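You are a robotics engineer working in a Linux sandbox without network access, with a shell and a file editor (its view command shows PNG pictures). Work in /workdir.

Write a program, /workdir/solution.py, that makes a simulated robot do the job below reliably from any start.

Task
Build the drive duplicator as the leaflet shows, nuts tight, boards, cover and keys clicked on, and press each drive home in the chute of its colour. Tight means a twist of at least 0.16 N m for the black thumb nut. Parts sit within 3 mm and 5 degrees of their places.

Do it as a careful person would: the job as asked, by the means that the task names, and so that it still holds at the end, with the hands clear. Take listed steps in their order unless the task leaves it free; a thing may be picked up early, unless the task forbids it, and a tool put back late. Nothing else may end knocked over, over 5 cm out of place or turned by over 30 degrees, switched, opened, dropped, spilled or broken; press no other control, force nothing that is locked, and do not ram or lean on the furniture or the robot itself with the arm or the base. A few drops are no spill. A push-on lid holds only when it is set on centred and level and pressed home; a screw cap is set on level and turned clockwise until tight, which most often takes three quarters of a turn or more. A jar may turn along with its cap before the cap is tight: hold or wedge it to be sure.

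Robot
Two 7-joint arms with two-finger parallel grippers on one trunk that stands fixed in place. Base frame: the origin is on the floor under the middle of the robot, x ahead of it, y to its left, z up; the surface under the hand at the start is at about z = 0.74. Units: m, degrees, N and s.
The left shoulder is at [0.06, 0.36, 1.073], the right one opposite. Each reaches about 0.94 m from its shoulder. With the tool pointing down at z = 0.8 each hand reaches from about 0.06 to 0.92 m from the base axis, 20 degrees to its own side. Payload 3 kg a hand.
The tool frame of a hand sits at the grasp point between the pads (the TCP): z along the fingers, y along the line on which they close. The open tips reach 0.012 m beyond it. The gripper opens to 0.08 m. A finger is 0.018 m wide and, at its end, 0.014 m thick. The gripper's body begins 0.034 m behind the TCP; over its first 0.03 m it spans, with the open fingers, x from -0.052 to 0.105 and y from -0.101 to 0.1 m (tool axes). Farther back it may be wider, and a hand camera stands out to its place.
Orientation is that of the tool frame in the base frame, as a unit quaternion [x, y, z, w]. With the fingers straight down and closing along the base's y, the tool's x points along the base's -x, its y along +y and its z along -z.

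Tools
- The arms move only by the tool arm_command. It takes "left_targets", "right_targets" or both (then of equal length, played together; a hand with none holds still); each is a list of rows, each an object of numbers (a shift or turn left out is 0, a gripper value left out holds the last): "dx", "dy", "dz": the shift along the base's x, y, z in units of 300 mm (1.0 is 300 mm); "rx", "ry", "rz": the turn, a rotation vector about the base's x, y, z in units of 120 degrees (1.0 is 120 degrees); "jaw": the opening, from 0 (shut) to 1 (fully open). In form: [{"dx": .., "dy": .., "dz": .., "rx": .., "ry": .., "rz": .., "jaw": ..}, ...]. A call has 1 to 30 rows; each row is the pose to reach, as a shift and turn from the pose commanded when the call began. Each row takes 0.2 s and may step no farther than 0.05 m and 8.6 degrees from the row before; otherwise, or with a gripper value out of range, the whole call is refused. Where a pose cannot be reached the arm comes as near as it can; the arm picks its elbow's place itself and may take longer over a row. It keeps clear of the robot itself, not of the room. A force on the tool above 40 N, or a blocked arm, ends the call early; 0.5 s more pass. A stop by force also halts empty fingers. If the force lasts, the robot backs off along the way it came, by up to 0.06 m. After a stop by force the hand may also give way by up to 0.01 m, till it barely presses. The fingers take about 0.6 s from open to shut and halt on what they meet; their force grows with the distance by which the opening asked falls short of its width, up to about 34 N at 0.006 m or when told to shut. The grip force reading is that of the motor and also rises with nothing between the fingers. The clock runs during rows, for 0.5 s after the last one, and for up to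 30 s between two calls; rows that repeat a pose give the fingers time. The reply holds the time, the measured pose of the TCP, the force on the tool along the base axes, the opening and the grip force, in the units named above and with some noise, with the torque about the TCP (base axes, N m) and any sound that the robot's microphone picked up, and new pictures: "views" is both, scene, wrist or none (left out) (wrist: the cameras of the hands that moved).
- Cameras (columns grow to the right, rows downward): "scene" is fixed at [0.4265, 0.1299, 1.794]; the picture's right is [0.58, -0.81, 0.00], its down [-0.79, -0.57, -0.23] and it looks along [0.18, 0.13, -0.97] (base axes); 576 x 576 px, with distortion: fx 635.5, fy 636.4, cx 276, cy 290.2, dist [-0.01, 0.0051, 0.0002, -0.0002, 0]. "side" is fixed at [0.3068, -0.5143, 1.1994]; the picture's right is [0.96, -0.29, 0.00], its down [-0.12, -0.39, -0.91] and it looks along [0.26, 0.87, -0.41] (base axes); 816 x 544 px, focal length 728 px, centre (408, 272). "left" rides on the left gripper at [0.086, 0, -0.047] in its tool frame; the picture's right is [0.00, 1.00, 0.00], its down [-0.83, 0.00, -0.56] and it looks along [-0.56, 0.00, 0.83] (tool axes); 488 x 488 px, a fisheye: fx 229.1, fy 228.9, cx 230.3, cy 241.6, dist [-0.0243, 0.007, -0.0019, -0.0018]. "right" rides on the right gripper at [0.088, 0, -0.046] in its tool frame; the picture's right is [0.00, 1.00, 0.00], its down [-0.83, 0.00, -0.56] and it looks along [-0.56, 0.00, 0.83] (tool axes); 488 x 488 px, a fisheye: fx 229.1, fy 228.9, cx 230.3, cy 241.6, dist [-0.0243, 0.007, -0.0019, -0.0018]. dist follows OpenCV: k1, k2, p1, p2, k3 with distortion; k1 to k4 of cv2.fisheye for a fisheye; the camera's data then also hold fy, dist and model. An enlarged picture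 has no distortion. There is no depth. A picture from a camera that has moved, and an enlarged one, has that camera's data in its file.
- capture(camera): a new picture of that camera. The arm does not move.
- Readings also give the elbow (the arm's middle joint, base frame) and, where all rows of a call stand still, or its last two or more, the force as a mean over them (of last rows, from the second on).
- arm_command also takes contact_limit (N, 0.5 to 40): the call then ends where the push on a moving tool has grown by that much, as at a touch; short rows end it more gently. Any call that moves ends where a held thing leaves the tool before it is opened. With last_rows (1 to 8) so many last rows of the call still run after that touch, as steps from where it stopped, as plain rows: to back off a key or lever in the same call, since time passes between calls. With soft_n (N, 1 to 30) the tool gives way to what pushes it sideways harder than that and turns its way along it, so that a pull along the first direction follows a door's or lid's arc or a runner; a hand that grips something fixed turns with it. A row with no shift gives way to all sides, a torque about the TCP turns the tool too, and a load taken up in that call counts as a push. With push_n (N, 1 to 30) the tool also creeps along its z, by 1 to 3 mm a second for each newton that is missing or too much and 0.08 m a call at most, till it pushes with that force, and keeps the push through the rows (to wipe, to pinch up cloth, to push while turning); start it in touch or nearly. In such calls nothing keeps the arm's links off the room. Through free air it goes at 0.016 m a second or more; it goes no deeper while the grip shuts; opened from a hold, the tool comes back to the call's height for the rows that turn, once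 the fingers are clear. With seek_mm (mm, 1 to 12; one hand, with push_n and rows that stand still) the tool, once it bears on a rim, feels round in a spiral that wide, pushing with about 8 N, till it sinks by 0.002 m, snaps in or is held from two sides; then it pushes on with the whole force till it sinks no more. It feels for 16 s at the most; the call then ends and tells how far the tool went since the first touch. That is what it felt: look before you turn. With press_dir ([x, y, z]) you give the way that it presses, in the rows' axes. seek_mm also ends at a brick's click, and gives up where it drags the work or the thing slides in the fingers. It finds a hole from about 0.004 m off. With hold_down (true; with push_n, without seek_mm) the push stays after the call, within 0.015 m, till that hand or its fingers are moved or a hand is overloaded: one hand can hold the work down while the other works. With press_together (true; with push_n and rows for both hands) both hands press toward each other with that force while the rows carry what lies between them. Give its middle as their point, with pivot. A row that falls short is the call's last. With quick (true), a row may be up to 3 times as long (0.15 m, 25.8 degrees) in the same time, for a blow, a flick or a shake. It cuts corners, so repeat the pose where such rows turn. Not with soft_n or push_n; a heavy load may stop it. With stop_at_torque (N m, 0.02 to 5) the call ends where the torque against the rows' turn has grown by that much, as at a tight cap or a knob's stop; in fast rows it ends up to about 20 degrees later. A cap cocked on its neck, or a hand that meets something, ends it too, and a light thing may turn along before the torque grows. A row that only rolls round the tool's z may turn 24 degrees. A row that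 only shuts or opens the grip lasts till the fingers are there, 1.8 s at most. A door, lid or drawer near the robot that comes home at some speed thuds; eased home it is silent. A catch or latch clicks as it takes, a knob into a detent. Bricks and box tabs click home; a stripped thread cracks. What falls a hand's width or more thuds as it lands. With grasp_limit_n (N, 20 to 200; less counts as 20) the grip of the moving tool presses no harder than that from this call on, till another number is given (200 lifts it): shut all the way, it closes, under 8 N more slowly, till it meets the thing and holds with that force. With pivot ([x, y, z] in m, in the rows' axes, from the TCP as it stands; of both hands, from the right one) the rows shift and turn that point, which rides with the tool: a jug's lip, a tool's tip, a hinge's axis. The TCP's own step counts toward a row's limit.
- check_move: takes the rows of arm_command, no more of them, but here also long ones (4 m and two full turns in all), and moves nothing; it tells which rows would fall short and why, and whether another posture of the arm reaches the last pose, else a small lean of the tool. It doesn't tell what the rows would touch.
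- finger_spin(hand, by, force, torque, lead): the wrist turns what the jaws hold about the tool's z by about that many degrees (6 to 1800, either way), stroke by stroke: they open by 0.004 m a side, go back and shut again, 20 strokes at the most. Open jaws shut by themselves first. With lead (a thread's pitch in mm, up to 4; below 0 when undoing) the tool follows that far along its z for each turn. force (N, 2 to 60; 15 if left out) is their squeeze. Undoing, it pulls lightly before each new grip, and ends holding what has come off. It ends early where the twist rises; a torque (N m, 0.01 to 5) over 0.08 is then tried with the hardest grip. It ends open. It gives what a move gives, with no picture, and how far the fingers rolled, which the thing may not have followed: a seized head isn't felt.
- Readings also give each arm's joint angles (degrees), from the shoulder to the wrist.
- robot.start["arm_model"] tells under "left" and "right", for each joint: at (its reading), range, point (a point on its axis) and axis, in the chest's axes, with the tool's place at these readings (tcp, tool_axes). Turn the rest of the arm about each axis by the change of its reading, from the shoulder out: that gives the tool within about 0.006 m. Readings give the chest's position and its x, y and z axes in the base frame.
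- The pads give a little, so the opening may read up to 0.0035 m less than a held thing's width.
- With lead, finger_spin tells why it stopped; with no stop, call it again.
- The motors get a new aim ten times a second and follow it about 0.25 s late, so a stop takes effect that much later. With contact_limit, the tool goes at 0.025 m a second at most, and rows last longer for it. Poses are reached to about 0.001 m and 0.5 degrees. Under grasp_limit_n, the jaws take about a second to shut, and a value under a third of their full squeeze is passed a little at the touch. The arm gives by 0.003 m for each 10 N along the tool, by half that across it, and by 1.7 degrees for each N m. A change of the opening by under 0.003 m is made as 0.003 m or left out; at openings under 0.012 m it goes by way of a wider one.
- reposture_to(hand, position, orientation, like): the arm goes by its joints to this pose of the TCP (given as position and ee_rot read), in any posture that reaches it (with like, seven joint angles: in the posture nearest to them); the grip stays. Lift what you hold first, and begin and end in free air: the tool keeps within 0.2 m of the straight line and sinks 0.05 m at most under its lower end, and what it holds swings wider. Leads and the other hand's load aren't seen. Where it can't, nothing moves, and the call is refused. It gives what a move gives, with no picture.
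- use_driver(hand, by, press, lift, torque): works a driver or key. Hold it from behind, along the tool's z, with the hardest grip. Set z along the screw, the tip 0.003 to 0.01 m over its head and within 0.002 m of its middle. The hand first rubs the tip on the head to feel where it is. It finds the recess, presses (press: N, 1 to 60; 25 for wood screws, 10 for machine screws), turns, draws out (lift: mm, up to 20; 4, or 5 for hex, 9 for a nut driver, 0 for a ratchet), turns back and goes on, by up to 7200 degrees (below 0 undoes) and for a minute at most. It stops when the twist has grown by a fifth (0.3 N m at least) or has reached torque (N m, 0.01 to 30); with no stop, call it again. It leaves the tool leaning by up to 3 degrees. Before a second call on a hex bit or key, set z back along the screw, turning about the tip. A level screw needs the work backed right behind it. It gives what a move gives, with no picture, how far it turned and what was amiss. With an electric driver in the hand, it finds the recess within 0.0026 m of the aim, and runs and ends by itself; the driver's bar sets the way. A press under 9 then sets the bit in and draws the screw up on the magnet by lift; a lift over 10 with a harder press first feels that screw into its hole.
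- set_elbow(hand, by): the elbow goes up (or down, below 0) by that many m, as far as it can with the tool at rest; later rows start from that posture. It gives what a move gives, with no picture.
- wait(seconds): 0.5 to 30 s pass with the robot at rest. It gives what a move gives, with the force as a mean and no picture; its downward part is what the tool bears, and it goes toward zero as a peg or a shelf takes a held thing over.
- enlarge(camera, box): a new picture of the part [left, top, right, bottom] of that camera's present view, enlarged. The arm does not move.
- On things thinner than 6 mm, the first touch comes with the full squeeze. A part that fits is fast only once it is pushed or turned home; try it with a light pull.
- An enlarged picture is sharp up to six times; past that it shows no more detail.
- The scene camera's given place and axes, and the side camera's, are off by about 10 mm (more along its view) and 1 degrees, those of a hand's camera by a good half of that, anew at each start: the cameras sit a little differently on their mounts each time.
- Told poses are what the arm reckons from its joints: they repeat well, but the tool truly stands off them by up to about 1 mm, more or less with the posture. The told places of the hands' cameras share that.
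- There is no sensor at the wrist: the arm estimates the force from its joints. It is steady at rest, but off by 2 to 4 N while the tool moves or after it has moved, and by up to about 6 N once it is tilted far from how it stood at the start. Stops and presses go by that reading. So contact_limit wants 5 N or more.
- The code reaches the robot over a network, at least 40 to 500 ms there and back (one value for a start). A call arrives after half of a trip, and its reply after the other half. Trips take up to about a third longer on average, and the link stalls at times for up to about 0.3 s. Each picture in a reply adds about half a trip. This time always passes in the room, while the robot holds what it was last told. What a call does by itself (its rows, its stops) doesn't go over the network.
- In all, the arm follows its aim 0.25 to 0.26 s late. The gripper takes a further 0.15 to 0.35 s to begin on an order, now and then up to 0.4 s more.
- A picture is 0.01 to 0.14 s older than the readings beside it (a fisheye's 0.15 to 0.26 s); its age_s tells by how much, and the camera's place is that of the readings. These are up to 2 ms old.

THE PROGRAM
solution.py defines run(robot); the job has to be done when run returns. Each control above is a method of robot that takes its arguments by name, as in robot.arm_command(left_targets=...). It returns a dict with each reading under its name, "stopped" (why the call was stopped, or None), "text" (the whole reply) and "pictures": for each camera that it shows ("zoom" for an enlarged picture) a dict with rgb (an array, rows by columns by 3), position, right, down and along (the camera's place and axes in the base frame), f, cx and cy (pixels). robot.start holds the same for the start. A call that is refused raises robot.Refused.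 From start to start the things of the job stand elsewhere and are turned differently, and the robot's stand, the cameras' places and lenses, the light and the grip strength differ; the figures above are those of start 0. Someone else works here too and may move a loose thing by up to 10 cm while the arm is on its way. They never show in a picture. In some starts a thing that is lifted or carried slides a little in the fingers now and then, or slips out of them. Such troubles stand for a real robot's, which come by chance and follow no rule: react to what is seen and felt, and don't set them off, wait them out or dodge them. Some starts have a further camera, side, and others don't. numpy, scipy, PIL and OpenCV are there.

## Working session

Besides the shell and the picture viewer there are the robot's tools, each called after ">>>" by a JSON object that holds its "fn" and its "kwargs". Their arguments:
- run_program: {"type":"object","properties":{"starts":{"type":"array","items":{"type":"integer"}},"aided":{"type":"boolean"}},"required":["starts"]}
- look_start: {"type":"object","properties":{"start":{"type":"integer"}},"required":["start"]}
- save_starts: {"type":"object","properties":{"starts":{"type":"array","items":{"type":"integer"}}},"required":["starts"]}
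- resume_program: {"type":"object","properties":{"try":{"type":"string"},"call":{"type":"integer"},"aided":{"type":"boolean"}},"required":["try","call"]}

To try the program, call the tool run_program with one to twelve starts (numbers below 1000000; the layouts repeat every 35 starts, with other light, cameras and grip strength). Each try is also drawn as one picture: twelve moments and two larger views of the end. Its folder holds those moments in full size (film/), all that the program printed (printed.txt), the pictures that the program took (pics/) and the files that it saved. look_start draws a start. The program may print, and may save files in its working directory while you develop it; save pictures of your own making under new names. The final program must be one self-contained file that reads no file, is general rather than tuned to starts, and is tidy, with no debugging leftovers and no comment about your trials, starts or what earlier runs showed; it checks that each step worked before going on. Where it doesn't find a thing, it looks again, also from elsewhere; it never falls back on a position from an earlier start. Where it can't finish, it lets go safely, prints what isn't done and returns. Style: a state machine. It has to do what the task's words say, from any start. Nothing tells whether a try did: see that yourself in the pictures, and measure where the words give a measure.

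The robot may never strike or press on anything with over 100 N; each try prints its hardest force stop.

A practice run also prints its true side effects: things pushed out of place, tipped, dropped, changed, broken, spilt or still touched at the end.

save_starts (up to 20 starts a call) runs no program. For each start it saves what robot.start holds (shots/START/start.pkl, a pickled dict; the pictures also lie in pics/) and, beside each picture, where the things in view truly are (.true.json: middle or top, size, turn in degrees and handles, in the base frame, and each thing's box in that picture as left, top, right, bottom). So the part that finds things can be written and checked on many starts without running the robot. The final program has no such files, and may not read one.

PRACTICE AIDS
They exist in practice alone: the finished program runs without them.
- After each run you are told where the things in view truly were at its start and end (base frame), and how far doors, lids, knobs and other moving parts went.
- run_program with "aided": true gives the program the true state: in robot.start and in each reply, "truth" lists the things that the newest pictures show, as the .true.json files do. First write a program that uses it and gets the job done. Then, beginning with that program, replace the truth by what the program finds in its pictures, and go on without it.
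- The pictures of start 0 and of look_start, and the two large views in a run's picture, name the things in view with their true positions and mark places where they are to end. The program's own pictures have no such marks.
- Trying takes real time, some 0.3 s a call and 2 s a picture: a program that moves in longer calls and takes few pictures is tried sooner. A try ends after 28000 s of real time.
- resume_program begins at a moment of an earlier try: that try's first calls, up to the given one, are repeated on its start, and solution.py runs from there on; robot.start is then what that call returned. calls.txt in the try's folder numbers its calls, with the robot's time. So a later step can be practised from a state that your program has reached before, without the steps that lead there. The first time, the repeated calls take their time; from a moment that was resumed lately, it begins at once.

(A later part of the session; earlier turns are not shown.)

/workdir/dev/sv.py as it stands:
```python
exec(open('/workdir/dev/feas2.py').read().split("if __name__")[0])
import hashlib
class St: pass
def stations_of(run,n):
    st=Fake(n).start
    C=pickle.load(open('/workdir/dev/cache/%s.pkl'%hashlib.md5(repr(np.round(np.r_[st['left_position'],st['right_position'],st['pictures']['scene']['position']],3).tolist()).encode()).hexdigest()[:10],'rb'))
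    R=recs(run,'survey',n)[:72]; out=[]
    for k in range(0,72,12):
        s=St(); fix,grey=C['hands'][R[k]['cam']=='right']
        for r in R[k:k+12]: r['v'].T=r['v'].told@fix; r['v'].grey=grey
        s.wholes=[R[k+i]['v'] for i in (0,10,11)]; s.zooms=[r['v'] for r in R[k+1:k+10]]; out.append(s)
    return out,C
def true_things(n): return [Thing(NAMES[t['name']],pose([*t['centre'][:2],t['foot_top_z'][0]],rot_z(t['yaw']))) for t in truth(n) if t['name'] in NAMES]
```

```bash
cd /workdir && cat src/i_cell.py
```

```text
# ---------------------------------------------------------------- the table, and the hands' ways over it

TALLEST = 0.16
PARKS = {"left": (0.25, 0.38, 1.22), "right": (0.25, -0.48, 1.18)}
STATIONS = {"left": ((0.45, 0.36), (0.62, 0.2), (0.78, 0.38)), "right": ((0.45, -0.05), (0.76, 0.1), (0.74, -0.16))}
CORNERS = np.array([(0.22, -0.4), (1.05, 0.7)])
SEATS = [seat for step in LEAFLET for seat in step]
HOVER = 55 * MM
NEAR_EDGE, REACH = 0.335, 0.925
RELAY_COST, ASIDE_COST, MOST_RELAYS = 7, 25, 3
RACK = Solid(rectangle(-63, 63, -26, 26), -4, 27)


class Station:
    """Pictures taken from one place above the table: enlarged ones, and whole ones from a little way apart."""

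    def __init__(self, hand, steps):
        hand.settle()
        self.hand, self.wholes = hand, [hand.capture()]
        below = self.wholes[0].project(self.wholes[0].T[:3, 3] - UP)
        self.zooms = [hand.enlarge(below + (x, y), 57) for x in (-100, 0, 100) for y in (-100, 0, 100)]
        start = hand.aim
        for step in steps:
            hand.move(shifted(start, step))
            hand.settle()
            self.wholes.append(hand.capture())


class Cell:
    """What is known of the table. Until it has been surveyed, the hands stay high and away from the wall."""

    def __init__(self, robot):
        readings = dict(robot.start)
        self.hands = [Hand(robot, name, readings) for name in HANDS]
        self.base, self.things, self.mishaps, self.refreshes = None, [], [], 0
        self.clutter, self.wall, self.slack, self.surveyed = NO_POINTS, 0.545, 0.0, False

    def seated(self):
        return [thing for thing in self.things if thing.seat]

    def loose(self):
        return [thing for thing in self.things if not thing.seat and all(hand.thing is not thing for hand in self.hands)]

    def wanted(self, seats):
        return [thing for thing in self.loose() if any(thing.kind.part is seat.kind for seat in seats)]

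    def assembly(self):
        """The base with all that is seated on it, as one shape. Edges that are faint or can shift don't count."""
        shape, faint = Shape(), [CLAMP, NUT] + [CONNECTOR] * any(thing.kind.shape is CHUTE for thing in self.seated())
        shape.add(BASE.shape, np.eye(4))
        for thing in self.seated():
            shape.add(thing.kind.shape, inv(self.base.T) @ thing.T, 0.4 * (thing.kind not in faint))
        return shape.done()

    def move_base(self, T):
        for thing in self.seated():
            thing.T = T @ inv(self.base.T) @ thing.T
        self.base.T = T

    def obstacles(self, without=None):
        if not self.surveyed:
            return Obstacles(NO_POINTS, TABLE + TALLEST, self.wall)
        skins = [apply(thing.T, thing.kind.shape.skin) for thing in self.things + [self.base] if thing is not without]
        return Obstacles(np.vstack(skins + [self.clutter]), TABLE, self.wall, self.slack)

    def screens(self, thing):
        """The things near this one, which may hide some of it."""
        return [(other.kind.shape, other.T, 0.5 * MM) for other in self.things
                if other is not thing and np.linalg.norm(other.T[:3, 3] - thing.T[:3, 3]) < 0.2]

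    # ---- ways

    def travel(self, hand, q):
        """Takes a hand to the posture q, with the other one out of its way."""
        for other in self.hands:
            if other is not hand:
                self.park(other)
        self.follow(hand, q)

    def go_over(self, hand, T, q):
        """Takes a hand to the pose T, in a posture like q, or to as far above it as there is ample room."""
        poses = [shifted(T, rise * MM * UP) for rise in range(0, 70, 10)]
        postures, ends = hand.arm.solve(poses, q)
        obstacles = self.obstacles(hand.thing)
        rooms = [min(AMPLE_ROOM, obstacles.hand(above, hand.width, hand.load)) for above in poses]
        self.travel(hand, postures[np.argmax(np.where(ends > 2, rooms, -1))])

    def park(self, hand):
        spot = pose(PARKS[hand.name], DOWN)
        if np.linalg.norm(hand.pose[:3, 3] - spot[:3, 3]) > 0.03:
            self.follow(hand, hand.arm.solve(spot)[0][0])

    def follow(self, hand, q):
        postures = route(hand.arm, hand.posture, q, self.obstacles(hand.thing), hand.width, hand.load)
        if not postures:
            raise Trouble(f"no clear way was found for the {hand.name} arm")
        for posture in postures:
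            stopped = hand.swing(posture)
            if stopped:
                raise Trouble(f"the {hand.name} arm stopped on its way: {stopped}")

    def viewpoints(self, hand, target, distance, pitch, tilt):
        """Postures, the easiest first, in which the camera is that far from target and tilt degrees off its upright."""
        yaws = np.arange(-180, 180, 20)
        poses = [pose(target + distance * rot_z(yaw) @ rot_y(-tilt) @ UP - R @ hand.mount[:3, 3], R)
                 for yaw, R in ((yaw, tool_down(yaw, pitch)) for yaw in yaws)]
        postures, ends = hand.arm.solve(poses)
        obstacles = self.obstacles(hand.thing)
        cost = np.abs(postures[:, 4]) - np.minimum(ends, 40)
        return [postures[i] for i in np.argsort(cost) if ends[i] > 12 and abs(postures[i, 4]) < 70
                and way_room(hand.arm, [postures[i]] * 2, obstacles, OPEN, None) > 15 * MM]

    # ---- looking over the table

    def overview(self, spots, steps=()):
        """Stations above these spots (hand, place), as far as they can be reached."""
        stations = []
        for hand, spot in spots:
            postures = self.viewpoints(hand, np.r_[spot, TABLE], 0.4, -20, 0)
            if postures:
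                self.travel(hand, postures[0])
                if hand.width < 0.9 * OPEN and not hand.thing:
                    hand.move(OPEN)
                stations.append(Station(hand, [np.multiply(step, (1, hand.arm.side, 1)) for step in steps]))
        return stations

    def all_spots(self):
        return [(hand, spot) for hand in self.hands for spot in STATIONS[hand.name]]

    def orbit(self, hand):
        """Sets of pictures of the base from all round it."""
        sets, target = [], apply(self.base.T, BASE.shape.middle)
        rounds = [sorted(self.viewpoints(hand, target, 0.31, pitch, tilt), key=lambda q: q[6])
                  for pitch, tilt in ((-20, 0), (5, 25))]
        postures = [found[i] for found in rounds if found for i in {0, len(found) // 2, len(found) - 1}]
        for q in sorted(postures, key=lambda q: q[6]):
            self.travel(hand, q)
            hand.settle()
            sets.append(hand.look(apply(self.base.T, BASE.shape.corners), 15 * MM, 150))
        return sets

    def tune(self, hand, stations):
        """Learns the mount and the colours of a hand's camera from the base, and corrects its pictures."""
        sets, own = self.orbit(hand), [station for station in stations if station.hand is hand]
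        fix, T, support = calibrate(sets, [station.wholes[0] for station in own], self.base.T)
        if support < 0.5:
            raise Trouble(f"the {hand.name} camera did not make out the base")
        hand.fix, self.base.T = fix, T
        views = sum((station.wholes + station.zooms for station in own), [])
        for view in sum(sets, views):
            view.T = view.told @ fix
        plate = [colours(view, BASE, paint, T) for view in sum(sets, []) for paint in BASE.paints]
        hand.grey = hand.grey + np.median(np.vstack([tones for tones in plate if tones is not None] or [[0, 0, 0]]), 0)
        for view in views:
            view.grey = hand.grey

    def missing(self):
        kinds = [seat.kind for seat in SEATS]
        for thing in self.things:
            kinds.remove(thing.kind.part)
        return kinds

    def gather(self, stations, spot=None):
        """Seeks the missing parts in these stations' pictures.

        Parts that were lost near spot may have fallen over, or onto something else, and get a close look."""
        sets, wanted, sightings, known = [station.zooms for station in stations], self.missing(), [], len(self.things)
        kinds = list(dict.fromkeys(wanted)) + [lie for lie in LIES if lie.part in wanted and spot is not None]
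        for shape in dict.fromkeys(kind.shape for kind in kinds):
            for score, kind, T in search(sets, [kind for kind in kinds if kind.shape is shape], *CORNERS):
                if min(np.linalg.norm((hand.arm.shoulder - T[:3, 3])[:2]) for hand in self.hands) < REACH:
                    sightings.append((score - (0 if spot is None else np.linalg.norm(T[:2, 3] - spot)), kind, T))
        for perched in (False,) if spot is None else (False, True) * 2:
            shapes = [part.shape for part in self.missing()]
            taken = [thing for thing in self.things + [self.base] if not perched or thing.kind.part.shape in shapes]
            for thing in choose(sightings, self.missing(), taken):
                sightings = [(score, kind, T) for score, kind, T in sightings
                             if kind.part is not thing.kind.part or np.linalg.norm((T - thing.T)[:2, 3]) > 0.01]
                if spot is None or thing.kind.shape is DRIVE or self.examine(thing):
                    self.things.append(thing)
        for drive in [thing for thing in self.things[known:] if thing.kind.shape is DRIVE]:
            self.face(drive, [station.wholes[0] for station in stations])

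    def close_looks(self, thing):
        """Sets of pictures of a thing from close by and from several sides, if a free hand gets there."""
        corners, sets = apply(thing.T, thing.kind.shape.corners), []
        distance = 0.22 + np.ptp(corners, axis=0).max() / 3
        ways = [(hand, self.viewpoints(hand, corners.mean(0), distance, 0, 30)) for hand in self.hands if not hand.thing]
        hand, postures = max(ways, key=lambda found: len(found[1]))
        for q in sorted(postures, key=lambda q: q[6])[::max(1, (len(postures) - 1) // 2)][:3]:
            self.travel(hand, q)
            hand.move(OPEN)
            hand.settle()
            sets.append(hand.look(corners, 25 * MM))
        return sets

    def face(self, drive, views):
        """Turns a drive's pose round if its label is on the other side. Where the pictures leave doubt, it takes more."""
        others = [thing for thing in self.things if thing is not drive]
        if abs(label_lead(views, drive, others)) < 0.25:
            views = sum(self.close_looks(drive), views)
        if label_lead(views, drive, others) < 0:
            drive.T = drive.T @ place(yaw=180)

    def examine(self, thing):
        """Looks at a part closely, to tell how it lies. Gives whether it is there."""
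        part, sets = thing.kind.part, self.close_looks(thing)
        if len(sets) < 2:
            return True
        forms = [(*locate(sets, kind, thing.T[:2, 3]), kind) for kind in [part] + LIES if kind.part is part]
        score, T, thing.kind = max(forms, key=lambda found: found[0])
        twins = [other for other in self.things if other is not thing and other.kind.part.shape is part.shape]
        if score < 0.42 or any(overlap(thing.kind, T, other.kind, other.T) for other in twins):
            return False
        thing.T, thing.perched = T, not alike(BASE, T, grounded(part.shape, T), 2.5 * MM, 3)
        return True

    def survey(self):
        """Finds the base, the parts, the wall and whatever else stands on the table."""
        stations = self.overview(self.all_spots(), [(0, -0.045, 0), (-0.045, 0, 0)])
        bases = choose(search([station.zooms for station in stations], [BASE], *CORNERS, 1), [BASE])
        if not bases:
            raise Trouble("the base was not found")
        self.base, self.things = bases[0], []
        for hand in self.hands[::-1]:
            self.tune(hand, stations)
        self.gather(stations)
        clouds = [stereo(station.wholes, self.things + [self.base]) for station in stations]
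        racks = [apply(thing.T, RACK.skin()) for thing in self.things if thing.kind.shape is DRIVE]
        self.clutter = np.vstack([columns(clouds, self.things + [self.base])] + racks)
        edge = left_edge([view for station in stations for view in station.wholes])
        self.wall, self.surveyed = edge + 0.028 if edge else self.wall, True

    def confirm(self, stations):
        """Finds the base anew in these stations' pictures, and forgets the loose things that have left their places."""
        sets = [station.zooms for station in stations]

        def covered(thing):
            return any(np.linalg.norm((views[0].T - thing.T)[:2, 3]) < 0.22 for views in sets)

        if covered(self.base):
            whole = Kind(BASE.name, self.assembly(), 7, BASE.paints)
            poses = [self.base.T] + [T @ place(yaw=half) for views in sets for half in HALF for T in
                                     candidates(views, BASE, TABLE, self.base.T[:2, 3] - 0.13, self.base.T[:2, 3] + 0.13, 1)]
            score, T = max((appraise(sets, whole, T) for T in poses if angle_between(T, self.base.T) < 100),
                           key=lambda found: found[0])
            if score > 0.3:
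                self.move_base(T)
        for thing in [thing for thing in self.loose() if covered(thing) and not thing.perched]:
            score, thing.T = appraise(sets, thing.kind, thing.T)
            if score < 0.35:
                self.things.remove(thing)

    def refresh(self, spot):
        """Looks again round this spot, and over the whole table if something is missing; each time from new places."""
        self.refreshes += 1
        hand, stations = self.hands[0 if spot[1] > 0.1 else 1], []
        near, aside = np.clip(spot, (0.42, -0.2), (0.8, self.wall - 0.2)), rot_z(137 * self.refreshes)[:2, 0] * 0.04
        for spots in ([(hand, near), (hand, near - (0.09, 0.06 * hand.arm.side))], self.all_spots()):
            stations += self.overview([(hand, aside + at) for hand, at in spots])
            self.confirm(stations)
            self.gather(stations, spot)
            if not self.missing():
                break

    # ---- choosing a grip

    def approaches(self, thing, T, rise, picking=False, grips=None, turns=None):
        """Each hand's ways to a thing, were it at the pose T."""
        obstacles = self.obstacles(thing)
        if picking:
            points = np.vstack([obstacles.points, apply(T, thing.kind.shape.skin)])
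            obstacles = Obstacles(points, TABLE, self.wall, self.slack)
        places = [T @ place(yaw=turn) for turn in turns or thing.kind.turns]
        return [Approach(hand, grips or thing.kind.grips, places, obstacles, rise, picking, self.mishaps)
                for hand in self.hands]

    def free_places(self, thing):
        """For each of a few spots with room for this thing and the fingers, the poses in which it could lie there.

        Low parts go where both hands reach. A drive goes near the robot, as far from all else as can be."""
        radius = np.linalg.norm(thing.kind.shape.corners[:, :2], axis=1).max()
        grid = np.stack(np.meshgrid(np.arange(NEAR_EDGE + radius, 0.78, 0.02), np.arange(-0.4, self.wall - 0.12, 0.02)),
                        -1).reshape(-1, 2)
        room = cKDTree(self.obstacles(thing).points[:, :2]).query(grid)[0] - radius
        near, enough = ((0.35, -0.1), 0.11) if thing.kind.shape is DRIVE else ((0.5, 0.12), 0.045)
        order = np.argsort(np.linalg.norm(grid - near, axis=1) - 8 * np.minimum(room, enough))
        spots = []
        for i in order[room[order] > 5 * MM]:
            if len(spots) < 6 and all(np.linalg.norm(grid[i] - spot) > 0.07 for spot in spots):
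                spots.append(grid[i])
        yaws = {1: range(0, 360, 45), 2: range(0, 180, 30)}.get(1 if thing.kind in LIES else len(thing.kind.turns), [0])
        return [[pose((*spot, TABLE), rot_z(yaw)) for yaw in yaws] for spot in spots]

    def relay(self, thing, picks, puts, bar):
        """The first of two moves, together cheaper than bar, that take a thing to its seat by way of a free spot."""
        best = None
        if not cheapest(thing, picks, picks, bar) or not cheapest(thing, puts, puts, bar):
            return None
        for places in self.free_places(thing):
            for T in places:
                second = cheapest(thing, self.approaches(thing, T, HOVER, True), puts, bar - RELAY_COST)
                first = second and cheapest(thing, picks, self.approaches(thing, T, 20 * MM),
                                            bar - RELAY_COST - second.cost)
                if first:
                    best, bar = first, RELAY_COST + first.cost + second.cost
            if best:
                best.cost = bar
                break
        return best

    def seatings(self, thing, seat):
        """Each hand's ways to set a thing into a seat. A nut is turned with the hand upright, from a fixed start."""
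        puts = self.approaches(thing, shifted(self.base.T @ seat.T, seat.rest * UP), seat.entry - seat.rest + 10 * MM,
                               turns=HALF if seat.kind is NUT else None)
        for put in puts:
            put.costs[[grip.askew and seat.kind.shape is not DRIVE for grip in put.grips]] = np.inf
            put.costs[1:] += np.inf if seat.kind is NUT else 0
        return puts

    def fitting(self, seats):
        """The best next move toward filling one of these seats: its cost, its plan, and the seat if it ends there."""
        best, pairs = (np.inf, None, None), []
        for seat in seats:
            for thing in self.loose():
                if thing.kind is seat.kind:
                    pairs.append((thing, self.approaches(thing, thing.T, HOVER, True), self.seatings(thing, seat)))
                    plan = cheapest(*pairs[-1], best[0])
                    best = (plan.cost, plan, seat) if plan else best
        for thing, picks, puts in pairs:
            plan = best[0] > RELAY_COST + 2 and thing.relays < MOST_RELAYS and self.relay(thing, picks, puts, best[0])
            best = (plan.cost, plan, None) if plan else best
        for thing in self.wanted(seats):
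            plan = not best[1] and thing.kind in LIES and (self.aside(thing, thing.kind.righted) or self.aside(thing))
            best = (plan.cost, plan, None) if plan else best
        return best

    def aside(self, thing, tilt=np.eye(4)):
        """The plan that takes a thing to a free spot and sets it down with this tilt, or None."""
        picks = self.approaches(thing, thing.T, HOVER, True)
        for places in self.free_places(thing):
            puts = [Approach(hand, thing.kind.grips, [T @ tilt for T in places], self.obstacles(thing), 20 * MM, False, [])
                    for hand in self.hands]
            plan = cheapest(thing, picks, puts)
            if plan:
                return plan
        return None

    def plan(self, seats):
        """The next move and the seat in which it ends, if any.

        Things that block the way are set aside first. Where room is too short even so, the margins are cut."""
        cost, plan, seat = self.fitting(seats)
        wanted = self.wanted(seats)
        others = [thing for thing in self.loose() if thing not in wanted and thing.relays < MOST_RELAYS]
        drives = [thing for thing in others if thing.kind.shape is DRIVE]
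        near = [thing for thing in others if not plan and thing not in drives
                and any(np.linalg.norm((thing.T - part.T)[:2, 3]) < 0.1 for part in wanted)]
        if wanted and cost > ASIDE_COST:
            for blockers in [[thing] for thing in drives] + [drives] * (len(drives) > 1) + [[thing] for thing in near]:
                trial = copy.copy(self)
                trial.things = [thing for thing in self.things if thing not in blockers]
                if trial.fitting(seats)[0] < cost - ASIDE_COST:
                    plans = [found for found in map(self.aside, blockers) if found]
                    if plans:
                        return min(plans, key=lambda found: found.cost), None
        if wanted and not plan and not self.slack:
            trial = copy.copy(self)
            trial.slack = SLACK
            return trial.plan(seats)
        return plan, seat
```

```bash
cd /workdir && cat dev/feas2.py dev/t57.py dev/e0.py dev/sm.sh; cat dev/t62.py
```

```text
exec(open('/workdir/dev/ld.py').read())
exec(open('/workdir/dev/truth.py').read())
import time
NAMES={'duplicator base':BASE,'orange drive chute':ORANGE_CHUTE,'teal drive chute':TEAL_CHUTE,'clamp bar':CLAMP,'connector board':CONNECTOR,'target drive':ORANGE_DRIVE,'source drive':TEAL_DRIVE,'black thumb nut':NUT,'switch board':SWITCH,'display module':DISPLAY,'switch cover':COVER,'white key cap':WHITE_KEY,'red key cap':RED_KEY,'yellow key cap':YELLOW_KEY}
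class Fake:
    class Refused(Exception): pass
    def __init__(s,n): s.start=pickle.load(open(f'/workdir/shots/{n}/start.pkl','rb'))
def make(n):
    cell=Cell(Fake(n))
    th=[Thing(NAMES[t['name']],pose([*t['centre'][:2],t['foot_top_z'][0]],rot_z(t['yaw']))) for t in truth(n) if t['name'] in NAMES]
    cell.base=[t for t in th if t.kind is BASE][0]; cell.things=[t for t in th if t.kind is not BASE]
    cell.surveyed=True
    ymax=max(apply(t.T,t.kind.shape.corners)[:,1].max() for t in th)
    cell.wall=min(w for w in (.52,.572,.622,.672,9) if w>ymax)+.028
    cell.clutter=np.vstack([apply(t.T,RACK.skin()) for t in cell.things if t.kind.shape is DRIVE])
    import hashlib,os
    st=cell.hands[0].robot.start
    f='/workdir/dev/cache/%s.pkl'%hashlib.md5(repr(np.round(np.r_[st['left_position'],st['right_position'],st['pictures']['scene']['position']],3).tolist()).encode()).hexdigest()[:10]
    if os.path.exists(f):
        C=pickle.load(open(f,'rb')); K={k.name:k for k in NAMES.values()}; est=[Thing(K[n],T) for n,T in C['things']]
        for t in th:
            c=[e for e in est if e.kind is t.kind]
            if not c: print('   survey missed',t.kind.name); continue
            e=min(c,key=lambda e:np.linalg.norm(e.T[:3,3]-t.T[:3,3]))
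            if not alike(t.kind,e.T,t.T,5*MM,4): print('   survey off',t.kind.name,(e.T[:3,3]-t.T[:3,3])*1e3,yaw_of(e.T)-yaw_of(t.T))
        cell.base,*cell.things=est; cell.clutter,cell.wall=C['clutter'],C['wall']; cell.cached=True
        if cell.missing(): print('   missing',[k.name for k in cell.missing()])
    return cell
def why(cell,th,T,rise,picking):
    res=[]
    for a in cell.approaches(th,T,rise,picking):
        for i,g in enumerate(a.grips):
            for j in range(len(a.places)):
                if a.costs[i,j]<np.inf:
                    c,X=a.hand.arm.spheres(a.postures[i,j]); o=a.obstacles
                    l=o.links(c[0]); h=min(o.hand(shifted(X[0],u*rise*UP),g.opening if picking else g.width+RELEASE) for u in (0,.15,.4,.7,1))
                    res.append((min(l,h),l,h,a,i,j))
    res.sort(key=lambda r:-r[0])
    print('   ','pick' if picking else 'put',th.kind.name,T[:2,3],'yaw %.0f'%yaw_of(T),'far',[round(float(np.linalg.norm((h.arm.shoulder-T[:3,3])[:2])),3) for h in cell.hands],'n',len(res),'ok',sum(r[0]>LEAST_ROOM for r in res))
    for m,l,h,a,i,j in res[:2]:
        g=a.grips[i]; c,X=a.hand.arm.spheres(a.postures[i,j]); rooms=[]
        for o in cell.things+[cell.base]:
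            ob=Obstacles(apply(o.T,o.kind.shape.skin),0,9); rooms.append((min(ob.links(c[0]),ob.hand(X[0],g.opening)),o.kind.name))
        ob=Obstacles(NO_POINTS,0,cell.wall); rooms.append((min(ob.links(c[0]),ob.hand(X[0],g.opening)),'wall'))
        ob=Obstacles(cell.clutter,0,9); rooms.append((min(ob.links(c[0]),ob.hand(X[0],g.opening)),'rack'))
        print('       %s links %.0f hand %.0f'%(a.hand.name,l*1e3,h*1e3),(g.T[:3,3]/MM).round(0),'w%.0f'%(g.width*1e3),X[0][:3,2].round(2),[(n,round(r*1e3)) for r,n in sorted(rooms)[:2]])
def go(n,verbose=False):
    cell=make(n); out=[]
    for step in LEAFLET:
        seats=[s for s in step if any(t.kind is s.kind and not t.seat for t in cell.things)]
        while seats:
            t0=time.time(); plan,seat=cell.plan(seats)
            if not plan:
                for th in cell.things:
                    if th.kind is seats[0].kind and not th.seat:
                        why(cell,th,th.T,HOVER,True); why(cell,th,shifted(cell.base.T@seats[0].T,seats[0].rest*UP),seats[0].entry-seats[0].rest+10*MM,False)
                out.append('FAIL:'+seats[0].name.replace(' ','_')); s=seats.pop(0)
                c=[t for t in cell.things if t.kind is s.kind and not t.seat]
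                if c: c[0].T,c[0].seat=cell.base.T@s.T,s
                continue
            th=plan.thing
            if verbose: print(th.kind.name,'->',seat.name if seat else 'spot',plan.hand.name,'%.1f'%plan.cost,(plan.grip.T[:3,3]/MM).round(0),plan.grip.T[:3,2].round(2),plan.grip.askew,plan.grip.width,'%.1fs'%(time.time()-t0))
            if plan.cost>6 or not seat: out.append('%s%s:%.0f%s'%('' if seat else '~',th.kind.name.replace(' ','_'),plan.cost,'/%d'%angle_between(plan.grip.T,plan.grip.first) if plan.grip.askew else ''))
            if seat:
                T=cell.base.T@seat.T
                th.T,th.seat=min((T@place(yaw=u) for u in seat.kind.turns),key=lambda T:angle_between(T,plan.goal)),seat; seats.remove(seat)
                if seat.kind.presses:
                    ways=cell.approaches(th,shifted(th.T,seat.rest*UP),20*MM,grips=th.kind.presses)
                    if not cheapest(th,ways,ways): out.append('NOPRESS:'+seat.name.replace(' ','_'))
            else: th.T,th.relays=plan.goal,th.relays+1
    print(n,'base',cell.base.T[:2,3].round(2),'%.0f'%yaw_of(cell.base.T),'wall %.2f'%cell.wall,'*' if hasattr(cell,'cached') else '',' '.join(out),flush=True)
if __name__=='__main__':
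    v=sys.argv[1]=='v'
    for n in sys.argv[1+v:]: go(int(n),v)
exec(open('/workdir/dev/feas2.py').read().split("if __name__")[0])
run,n=map(int,sys.argv[1:3])
R=recs(run,'survey',n); fix={r['cam']:r['fix'] for r in recs(run,'sight',n)}; fix.update({r['cam']:r['fix'] for r in recs(run,'align',n)})
for r in R: r['v'].T=r['v'].told@fix.get(r['cam'],np.eye(4))
wholes=[[R[k+i]['v'] for i in (0,10,11)] for k in range(0,72,12)]
cell=make(n%35); print('wall by truth',cell.wall)
print('edge',left_edge(sum(wholes,[])))
clouds=[stereo(w,cell.things+[cell.base]) for w in wholes]
C=columns(clouds,cell.things+[cell.base]); print(len(C))
th=[t for t in cell.things if t.kind is COVER][0]
near=C[np.linalg.norm(C[:,:2]-th.T[:2,3],axis=1)<0.12]; print(near[near[:,2]>0.75].round(3)[:20])
for t in cell.things:
    if t.kind in(CONNECTOR,TEAL_CHUTE,ORANGE_CHUTE,CLAMP,NUT,SWITCH,DISPLAY):
        s=[s for s in SEATS if s.kind is t.kind and all(x.seat is not s for x in cell.things)][0]; t.T,t.seat=cell.base.T@s.T,s
for wall in (cell.wall,left_edge(sum(wholes,[]))+0.028):
    cell.wall=wall
    p,s=cell.plan([s for s in SEATS if s.kind is COVER]); print(wall,p and (p.cost,p.grip.T[:3,3],p.grip.askew))
    why(cell,th,th.T,HOVER,True)

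#!/bin/bash
# usage: sm.sh run start : one line per move and trouble
f=/workdir/runs/$(printf %03d $1)_start$2/log.txt
grep -E "^==|^!!|TROUBLE|passed its limit|blocked|REFUSED" $f | sed -E "s/ +/ /g; s/\[ /[/g; s/ \]/]/g; s/ z \[[^]]*\]//; s/ call .* pic/ p/; s/ t [0-9]+$//; s/ askew 0//; s/ -> /:/; s/ (board|bar)//g; s/thumb //g" | cut -c1-${3:-110}
exec(open('/workdir/dev/sv.py').read())
L=[(22,n) for n in range(9,16)]+[(23,n) for n in (17,20,22,23,27)]+[(26,n) for n in (16,18,19,21,24,25,26)]+[(28,n) for n in range(28,35)]
K=[CONNECTOR,TEAL_CHUTE,ORANGE_CHUTE,CLAMP,NUT,SWITCH,DISPLAY,COVER,TEAL_DRIVE,ORANGE_DRIVE]
for run,n in L[int(sys.argv[1])::2]:
    S,C=stations_of(run,n); sets=[s.zooms for s in S]; tt=true_things(n); out='%2d'%n
    cell=Cell(Fake(n)); F=[]
    for shape in dict.fromkeys(k.shape for k in K):
        F+=[f for f in search(sets,[k for k in K if k.shape is shape],*CORNERS) if min(np.linalg.norm((h.arm.shoulder-f[2][:3,3])[:2]) for h in cell.hands)<REACH]
    for k in K:
        f=[x for x in F if x[1] is k]; t=[x.T for x in tt if x.kind is k]
        ok=lambda x,at: np.linalg.norm((x[2]-at)[:2,3])<0.008 and (k.shape is DRIVE or alike(k,x[2],at,0.01,8))
        tr=min(max([0]+[x[0] for x in f if ok(x,at)]) for at in t)
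        fa=max([0]+[x[0] for x in f if not any(ok(x,at) for at in t) and not any(overlap(k,x[2],o.kind,o.T) for o in tt if np.ptp(o.kind.shape.corners,axis=0).max()>np.ptp(k.shape.corners,axis=0).max()+0.01)])
        out+=' %s%02d/%02d%s'%(k.name[:3],tr*99,fa*99,'!' if tr<fa+0.1 else ' ')
    print(out,flush=True)
```

```bash
cd /workdir && cp -r src src_029 && cat src/g_hand.py && cat dev/hooks.py
```

```text
# ---------------------------------------------------------------- one hand with its camera

def finger_shape():
    """One finger, standing on its side: x away from the other finger, y along the tool's z."""
    s = Shape()
    s.solids.append(Solid([(0, -45), (27, -45), (14, 12), (0, 12)], -10.5, 10.5))
    return s.done()


def palm_shape():
    s = Shape()
    s.solids.append(Solid(rectangle(-20, 20, -102, 102), -110, -34))
    return s.done()


def pads_shape():
    """The edges of the black pads that the camera sees when the fingers are open."""
    s, front = Shape(0.7), (1, 0, 0)
    s.solids = PALM.solids
    for side in (-1, 1):
        s.edge((8.8, side * 49, -3.5), (8.8, side * 49, 8), front, front)
        s.edge((8.8, side * 41, 9.3), (8.8, side * 48, 9.3), front, front)
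        s.edge((7.5, side * 48.8, -5), (-7, side * 48.8, -5), -UP, -UP)
        s.edge((-8.8, side * 41, -5.25), (-8.8, side * 47.5, -5.25), -UP, -UP)
    return s.done()


GIVE = 0.4 * MM
TOUCH = 7.0
FINGER, PALM = finger_shape(), palm_shape()
PADS = pads_shape()
FINGER_AXES = np.array([[0.0, 0, 1], [1, 0, 0], [0, 1, 0]])


class Trouble(Exception):
    """A step did not go as it should."""


class Hand:
    def __init__(self, robot, name, readings):
        self.robot, self.name, self.readings = robot, name, readings
        self.arm = Arm(name, robot.start)
        self.lens = View(robot.start["pictures"][name])
        self.mount = inv(self.pose) @ self.lens.told
        self.fix, self.grey, self.levels = np.eye(4), PLATE_TONES, [TABLE]
        self.aim, self.jaw = self.pose, OPEN
        self.thing, self.grip, self.hold, self.clicks = None, None, None, 0

    def read(self, what):
        return np.array(self.readings[self.name + "_" + what], float)

    @property
    def pose(self):
        return pose(self.read("position"), Rotation.from_quat(self.read("ee_rot")).as_matrix())

    @property
    def posture(self):
        return self.read("joint angles")

    @property
    def width(self):
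        return float(self.read("grip_width"))

    @property
    def load(self):
        return (self.thing.kind.shape, self.hold) if self.thing else None

    def call(self, control, **arguments):
        try:
            reply = getattr(self.robot, control)(**arguments)
        except self.robot.Refused as refusal:
            raise Trouble(f"{control} was refused: {refusal}")
        self.readings.update(reply)
        self.clicks += len(re.findall(r"heard:.*(snap|click)", reply["text"]))
        return reply

    def move(self, *goals, step=30 * MM, turn=7.0, rest=0, **options):
        """Goes straight through these poses; a number among them is an opening. Gives why it stopped short, or None."""
        path = [(self.aim, self.jaw)]
        for goal in goals:
            start, jaw = path[-1]
            if np.ndim(goal):
                length = np.linalg.norm(goal[:3, 3] - start[:3, 3])
                n = math.ceil(max(length / step, angle_between(start, goal) / turn, 0.1))
                path += [(blend(start, goal, (i + 1) / n), jaw) for i in range(n)]
            else:
                path.append((start, float(np.clip(goal, 0, OPEN))))
        path = path[1:] + path[-1:] * rest
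        for first in range(0, len(path), 30):
            rows = []
            for T, self.jaw in path[first:first + 30]:
                numbers = np.r_[(T[:3, 3] - self.aim[:3, 3]) / 0.3, np.degrees(rotvec(T @ inv(self.aim))) / 120,
                                self.jaw / OPEN]
                rows.append(dict(zip(("dx", "dy", "dz", "rx", "ry", "rz", "jaw"), numbers.tolist())))
            stopped = self.call("arm_command", **{self.name + "_targets": rows}, **options)["stopped"]
            self.aim = self.pose if stopped or "push_n" in options else T
            if stopped:
                return stopped
        return None

    def lift(self, by, **options):
        return self.move(shifted(self.aim, by * UP), **options)

    def descend(self, T, axis=UP):
        """Goes level to above the pose T, and gently down to it along axis. Gives why it stopped short, or None."""
        above = shifted(T, max(0.0, self.aim[2, 3] - T[2, 3]) * axis / axis[2])
        return self.move(above) or self.move(T, step=4 * MM, contact_limit=TOUCH)

    def push(self, force):
        """Presses down harder and harder, until a click or this force, and eases off again.

        The arm gives outward under the load, so its aim is led inward as it goes down."""
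        start, idle, depth = self.aim, self.read("ft_force")[2], 0.0
        down = 0.28 * unit((self.arm.shoulder - start[:3, 3]) * [1, 1, 0]) - UP
        while not self.clicks and depth < 35 * MM:
            missing = force - (self.read("ft_force")[2] - np.clip(idle, -3, 3))
            depth += np.clip(missing, 1, 12) * GIVE
            if self.move(shifted(start, depth * down), step=2 * MM, rest=2) or missing < 1:
                break
        self.move(pose(self.pose[:3, 3], start[:3, :3]), step=4 * MM, rest=1)

    def feel(self):
        """Bears lightly on the part and feels round for the way in. The closing touch takes the push off."""
        self.move(rest=2, push_n=10, press_dir=[0, 0, -1], seek_mm=4)
        self.lift(-8 * MM, step=2 * MM, contact_limit=5)

    def twist(self, end, stroke, loose, torque):
        """Grips, turns clockwise by stroke to the pose end, and opens. Gives whether this torque ended the turn."""
        self.move(end @ place(yaw=-stroke), 0, turn=17)
        stopped = self.move(end, turn=12, stop_at_torque=torque)
        self.move(loose, rest=1)
        return "torque" in (stopped or "")

    def swing(self, q, splits=2):
        """Goes by the joints to the posture q, if need be in stages. Gives why it stopped short, or None."""
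        T = self.arm.chain(q)[2][0]
        try:
            stopped = self.call("reposture_to", hand=self.name, position=T[:3, 3].tolist(), like=list(map(float, q)),
                                orientation=Rotation.from_matrix(T[:3, :3]).as_quat().tolist())["stopped"]
        except Trouble:
            if not splits:
                raise
            return self.swing((self.posture + q) / 2, splits - 1) or self.swing(q, splits - 1)
        self.aim = self.pose
        return stopped

    def settle(self):
        self.call("wait", seconds=0.5)

    def view(self, picture):
        view = View(picture)
        view.T, view.tool, view.grey = view.told @ self.fix, view.told @ inv(self.mount), self.grey
        view.screens = [(PALM, view.tool, MM)] + [
            (FINGER, view.tool @ place(yaw=yaw) @ pose((0, self.width / 2, 0), FINGER_AXES), 0.7 * MM) for yaw in HALF]
        self.aim = view.tool
        return view

    def capture(self):
        return self.view(self.call("capture", camera=self.name)["pictures"][self.name])

    def enlarge(self, middle, half):
        half = int(np.clip(half, 41, 170))
        x, y = np.clip(middle, half, self.lens.size - half).astype(int).tolist()
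        return self.view(self.call("enlarge", camera=self.name, box=[x - half, y - half, x + half, y + half])
                         ["pictures"]["zoom"])

    def look(self, points, margin=6 * MM, widest=200):
        """Enlarged pictures that together show these points, none over widest pixels of the camera's own."""
        self.lens.T = self.pose @ self.mount @ self.fix
        uv = self.lens.project(points)
        edge = margin * self.lens.f[0] / np.linalg.norm(points - self.lens.T[:3, 3], axis=1).min()
        span = np.ptp(uv, axis=0) + 1
        tile = ((uv - uv.min(0)) / span * np.ceil(span / widest)).astype(int) @ [1, 100]
        return [self.enlarge((part.min(0) + part.max(0)) / 2, np.ptp(part, axis=0).max() / 2 + edge)
                for part in (uv[tile == number] for number in np.unique(tile)) if len(part) > len(uv) / 30]

import pickle, time, os
NAMES={'duplicator base':BASE,'orange drive chute':ORANGE_CHUTE,'teal drive chute':TEAL_CHUTE,'clamp bar':CLAMP,'connector board':CONNECTOR,'target drive':ORANGE_DRIVE,'source drive':TEAL_DRIVE,'black thumb nut':NUT,'switch board':SWITCH,'display module':DISPLAY,'switch cover':COVER,'white key cap':WHITE_KEY,'red key cap':RED_KEY,'yellow key cap':YELLOW_KEY}
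def things_of(tr): return [Thing(NAMES[t['name']],pose([*t['centre'][:2],t['foot_top_z'][0]],rot_z(t['yaw']))) for t in tr if t['name'] in NAMES]
class DEV:
    n=0; calls=0; tag='x'; truth={}; log=open('log.txt','w'); t0=time.time(); seen=[]; keep=True; survey=True; all={}
def note(*a):
    print(*[np.round(x,2) if isinstance(x,np.ndarray) else ('%.2f'%x if isinstance(x,float) else x) for x in a],file=DEV.log,flush=True)
def extra(r):
    return ' | '.join(l for l in r['text'].split('\n') if l.strip() and not l.startswith(('left_','right_','chest','clock','left joints','right joints','stops so','hardest','stopped in')))
_call=Hand.call
def call(self,control,**a):
    try: r=_call(self,control,**a)
    except Trouble as e:
        note('   REFUSED',control,str(e)[:200]); raise
    DEV.calls+=1
    if 'truth' in r:
        DEV.seen=r['truth']; DEV.all.update({(t['name'],round(t['centre'][0]*20),round(t['centre'][1]*20)):t for t in DEV.seen})
    if control not in('enlarge','capture','wait') and (DEV.tag!='tighten' or extra(r) and 'torque' not in extra(r) or r['stopped'] and 'torque' not in r['stopped']):
        o={k:v for k,v in a.items() if k not in('hand','position','orientation','like') and 'targets' not in k}
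        note('   #%d %.1f %s %s'%(DEV.calls,r['clock'],self.name[0],control[:4]),o or '',np.round(self.pose[:3,3]*1000,1),'F',np.round(self.read('ft_force'),1),'w%.1f'%(self.width*1000),'g%.0f'%self.read('gripper_force'),extra(r)[:400],*(['STOP:',r['stopped'][:90]] if r['stopped'] else []))
    return r
Hand.call=call
_view=Hand.view
def view(self,picture):
    v=_view(self,picture); v.n=DEV.n
    if DEV.keep and (DEV.tag!='survey' or DEV.survey):
        pic=dict(picture); pic['rgb']=cv2.imencode('.webp',np.ascontiguousarray(pic['rgb']),[cv2.IMWRITE_WEBP_QUALITY,101 if DEV.keep=='exact' else 97])[1]
        pickle.dump(dict(tag=DEV.tag,cam=self.name,pic=pic,fix=self.fix,tool=v.tool,w=self.width,truth=DEV.seen,screens=[(s is PALM,T,g) for s,T,g in v.screens]),open('p%03d_%s.pkl'%(DEV.n,DEV.tag),'wb'))
    DEV.n+=1
    return v
Hand.view=view

def true_pose(kind,T):
    c=[t for t in DEV.seen if NAMES.get(t['name']) is kind.part]
    if not c: return None
    m=apply(T,kind.shape.middle); t=min(c,key=lambda t:np.linalg.norm(np.subtract(t['centre'],m)))
    d=(np.r_[t['centre'][:2],t['foot_top_z'][0]]-np.r_[m[:2],T[2,3]])/MM
    y=0. if kind.round else min((wrap(t['yaw']-yaw_of(T)+u) for u in kind.turns),key=abs)
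    return 'true-est %s y%.1f foot%.1f'%(np.round(d,1),y,(t['foot_top_z'][0]-TABLE)/MM)
def report(self,what,T,*a):
    note(' ',what,*a,true_pose(self.plan.thing.kind,T) or '',*(['base',true_pose(BASE,self.cell.base.T)] if what=='align' else []))
Job.report=report
def _wrap(name):
    f=getattr(Job,name)
    def g(self,*a):
        DEV.tag=name
        if name=='sight':
            p=self.plan; note('==',form(p.thing.kind),'->',self.seat.name if self.seat else 'spot',p.hand.name,'cost',float(p.cost),'w',p.grip.width*1e3,'at',(p.grip.T[:3,3]/MM).round(0),'z',p.grip.T[:3,2],'askew',round(angle_between(p.grip.T,p.grip.first)),'call',DEV.calls,'pic',DEV.n,'t %.0f'%(time.time()-DEV.t0))
        try: return f(self,*a)
        except Trouble as e:
            note('!! TROUBLE in',name,':',e); raise
        except Exception as e:
            import traceback; note('!! EXCEPTION in',name,':',repr(e),traceback.format_exc()); raise
    g.__name__=name
    setattr(Job,name,g)
for _n in ('survey','choose','sight','pick','carry','set_down','align','insert','tighten','inspect','press','recover','put_aside','let_go','seat_part','review','finish','resurvey'):
    if hasattr(Job,_n): _wrap(_n)

import hashlib
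KINDS={k.name:k for k in NAMES.values()}
def cache_file(st):
    return '/workdir/dev/cache/%s.pkl'%hashlib.md5(repr(np.round(np.r_[st['left_position'],st['right_position'],st['pictures']['scene']['position']],3).tolist()).encode()).hexdigest()[:10]
def cached_survey():
    _survey=Cell.survey
    def survey(self):
        st=self.hands[0].robot.start
        f=cache_file(st)
        if not os.path.exists(f):
            _survey(self)
            pickle.dump(dict(things=[(t.kind.name,t.T) for t in [self.base]+self.things],clutter=self.clutter,wall=self.wall,hands=[(h.fix,h.grey) for h in self.hands]),open(f,'wb'))
            return
        C=pickle.load(open(f,'rb')); self.base,*self.things=[Thing(KINDS[n],T) for n,T in C['things']]
        self.clutter,self.wall,self.surveyed=C['clutter'],C['wall'],True
        for h,(h.fix,h.grey) in zip(self.hands,C['hands']): pass
    Cell.survey=survey
def in_base(kind,T):
    b=[t for t in DEV.seen if 'base' in t['name']]; c=[t for t in DEV.seen if NAMES.get(t['name']) is kind.part]
    if not b or not c: return ''
    t=min(c,key=lambda t:np.linalg.norm(np.subtract(t['centre'],T[:3,3]))); B=pose([*b[0]['centre'][:2],TABLE],rot_z(b[0]['yaw']))
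    return 'inB %s y%.1f'%(np.round(apply(inv(B),[*t['centre'][:2],t['foot_top_z'][0]])/MM,1),wrap(t['yaw']-b[0]['yaw']))
def report(self,what,T,*a):
    k=self.thing.kind
    if what=='base': self.support=a[0]; return
    note(' ',what,*a,true_pose(k,T) or '',*(['base',true_pose(BASE,self.cell.base.T)] if what in('align','spin') else [in_base(k,T)] if what!='sight' else []))
Job.report=report

def spin(self,tight,end):
    if len(tight)==29: note('  spin early stops',[i for i,t in enumerate(tight) if t])
    if len(tight)>29:
        DEV.seen=self.hand.call("enlarge",camera=self.hand.name,box=[130,200,330,400]).get("truth",[])
        note('  spin',len(tight),tight[-1],[t["yaw"] for t in DEV.seen if ("nut" in t["name"] or "clamp" in t["name"]) and np.linalg.norm(np.subtract(t["centre"],end[:3,3]))<0.03])
Job.spin=spin
_recover=Job.recover
def recover(self):
    k=self.thing.kind.part if self.thing else None; DEV.all={}
    try: return _recover(self)
    finally:
        note('!! after recover:',[(t['name'],[round(c*1000) for c in t['centre']],t['yaw'],t['tilt']) for t in DEV.all.values() if NAMES.get(t['name']) is k or t['tilt']>3],'missing',[m.name for m in self.cell.missing()] if self.cell.base else '')
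recover.__name__='recover'; Job.recover=recover

def form(k): return k.name+('' if k not in LIES else '/L%d'%[l for l in LIES if l.part is k.part].index(k))
_examine=Cell.examine
def examine(self,thing):
    tag=DEV.tag; DEV.tag='examine'; was=(form(thing.kind),(thing.T[:2,3]*1e3).round(0),DEV.n); t0=time.time(); ok=_examine(self,thing); DEV.tag=tag
    t=[t for t in DEV.seen if NAMES.get(t['name']) is thing.kind.part and np.linalg.norm(np.subtract(t['centre'][:2],thing.T[:2,3]))<0.04]
    note('!! examine',*was,'->',ok,form(thing.kind),'z%.1f t%.0f y%.0f'%((thing.T[2,3]-TABLE)*1e3,math.degrees(math.acos(min(1,thing.T[2,2]))),yaw_of(thing.T)),'P'*thing.perched,'true',[(x['tilt'],x['yaw'],round((x['centre'][2]-TABLE)*1e3)) for x in t],'%.0fs'%(time.time()-t0))
    return ok
Cell.examine=examine

_face=Cell.face
def face(self,drive,views):
    n=DEV.n; lead=label_lead(views,drive,[t for t in self.things if t is not drive]); _face(self,drive,views)
    t=[t for t in DEV.all.values() if NAMES.get(t['name']) is drive.kind and np.linalg.norm(np.subtract(t['centre'][:2],drive.T[:2,3]))<0.02]
    note('!! face',drive.kind.name,'lead %.2f'%lead,'pics',DEV.n-n,'err',[round(wrap(x['yaw']-yaw_of(drive.T))) for x in t])
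Cell.face=face
_plan=Cell.plan
def plan(self,seats):
    if not self.slack:
        DEV.plans=getattr(DEV,'plans',0)+1
        pickle.dump(dict(things=[(form(t.kind),t.T,SEATS.index(t.seat) if t.seat else None,t.relays,t.perched) for t in [self.base]+self.things],clutter=self.clutter if DEV.plans==1 else None,wall=self.wall,mishaps=self.mishaps,seats=[SEATS.index(s) for s in seats],hands=[(h.fix,h.grey) for h in self.hands]),open('cell%02d.pkl'%DEV.plans,'wb'))
        if DEV.plans==1: note('!! wall %.3f'%self.wall,'clutter',len(self.clutter))
    return _plan(self,seats)
Cell.plan=plan
```

```bash
cd /workdir && OMP_NUM_THREADS=1 timeout 500 python3 dev/t57.py 28 34 2>&1 | tail -20
```

```text
 [0.665 0.49  0.754]
 [0.672 0.434 0.754]
 [0.672 0.441 0.754]
 [0.672 0.455 0.754]
 [0.672 0.462 0.754]
 [0.672 0.469 0.754]
 [0.672 0.483 0.754]
 [0.672 0.49  0.754]
 [0.679 0.434 0.754]
 [0.679 0.441 0.754]
 [0.679 0.448 0.754]
 [0.679 0.455 0.754]]
0.5940000000000001 (np.float64(36.38042473489453), array([-0.047,  0.   ,  0.018]), True)
    pick cover [0.667 0.541] yaw 165 far [0.633, 1.086] n 455 ok 0
       left links 70 hand 3 [-47.   0.  18.] w39 [-0.26  0.54 -0.8 ] [('rack', 3), ('cover', 5)]
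       left links 67 hand 0 [-47.   0.  18.] w39 [-0.37  0.45 -0.81] [('wall', 0), ('rack', 4)]
0.5940000000000001 (np.float64(36.38042473489453), array([-0.047,  0.   ,  0.018]), True)
    pick cover [0.667 0.541] yaw 165 far [0.633, 1.086] n 455 ok 0
       left links 70 hand 3 [-47.   0.  18.] w39 [-0.26  0.54 -0.8 ] [('rack', 3), ('cover', 5)]
       left links 67 hand 0 [-47.   0.  18.] w39 [-0.37  0.45 -0.81] [('wall', 0), ('rack', 4)]
```

```bash
cd /workdir && ls shots/34/pics; python3 -c "
from PIL import Image
im=Image.open('shots/34/pics/000_scene.png').resize((1000,1000),Image.LANCZOS); im.save('v/a.png')"
```

```text
000_left.json
000_left.png
000_left.true.json
000_right.json
000_right.png
000_right.true.json
000_scene.json
000_scene.png
000_scene.true.json
000_side.json
000_side.png
000_side.true.json
```

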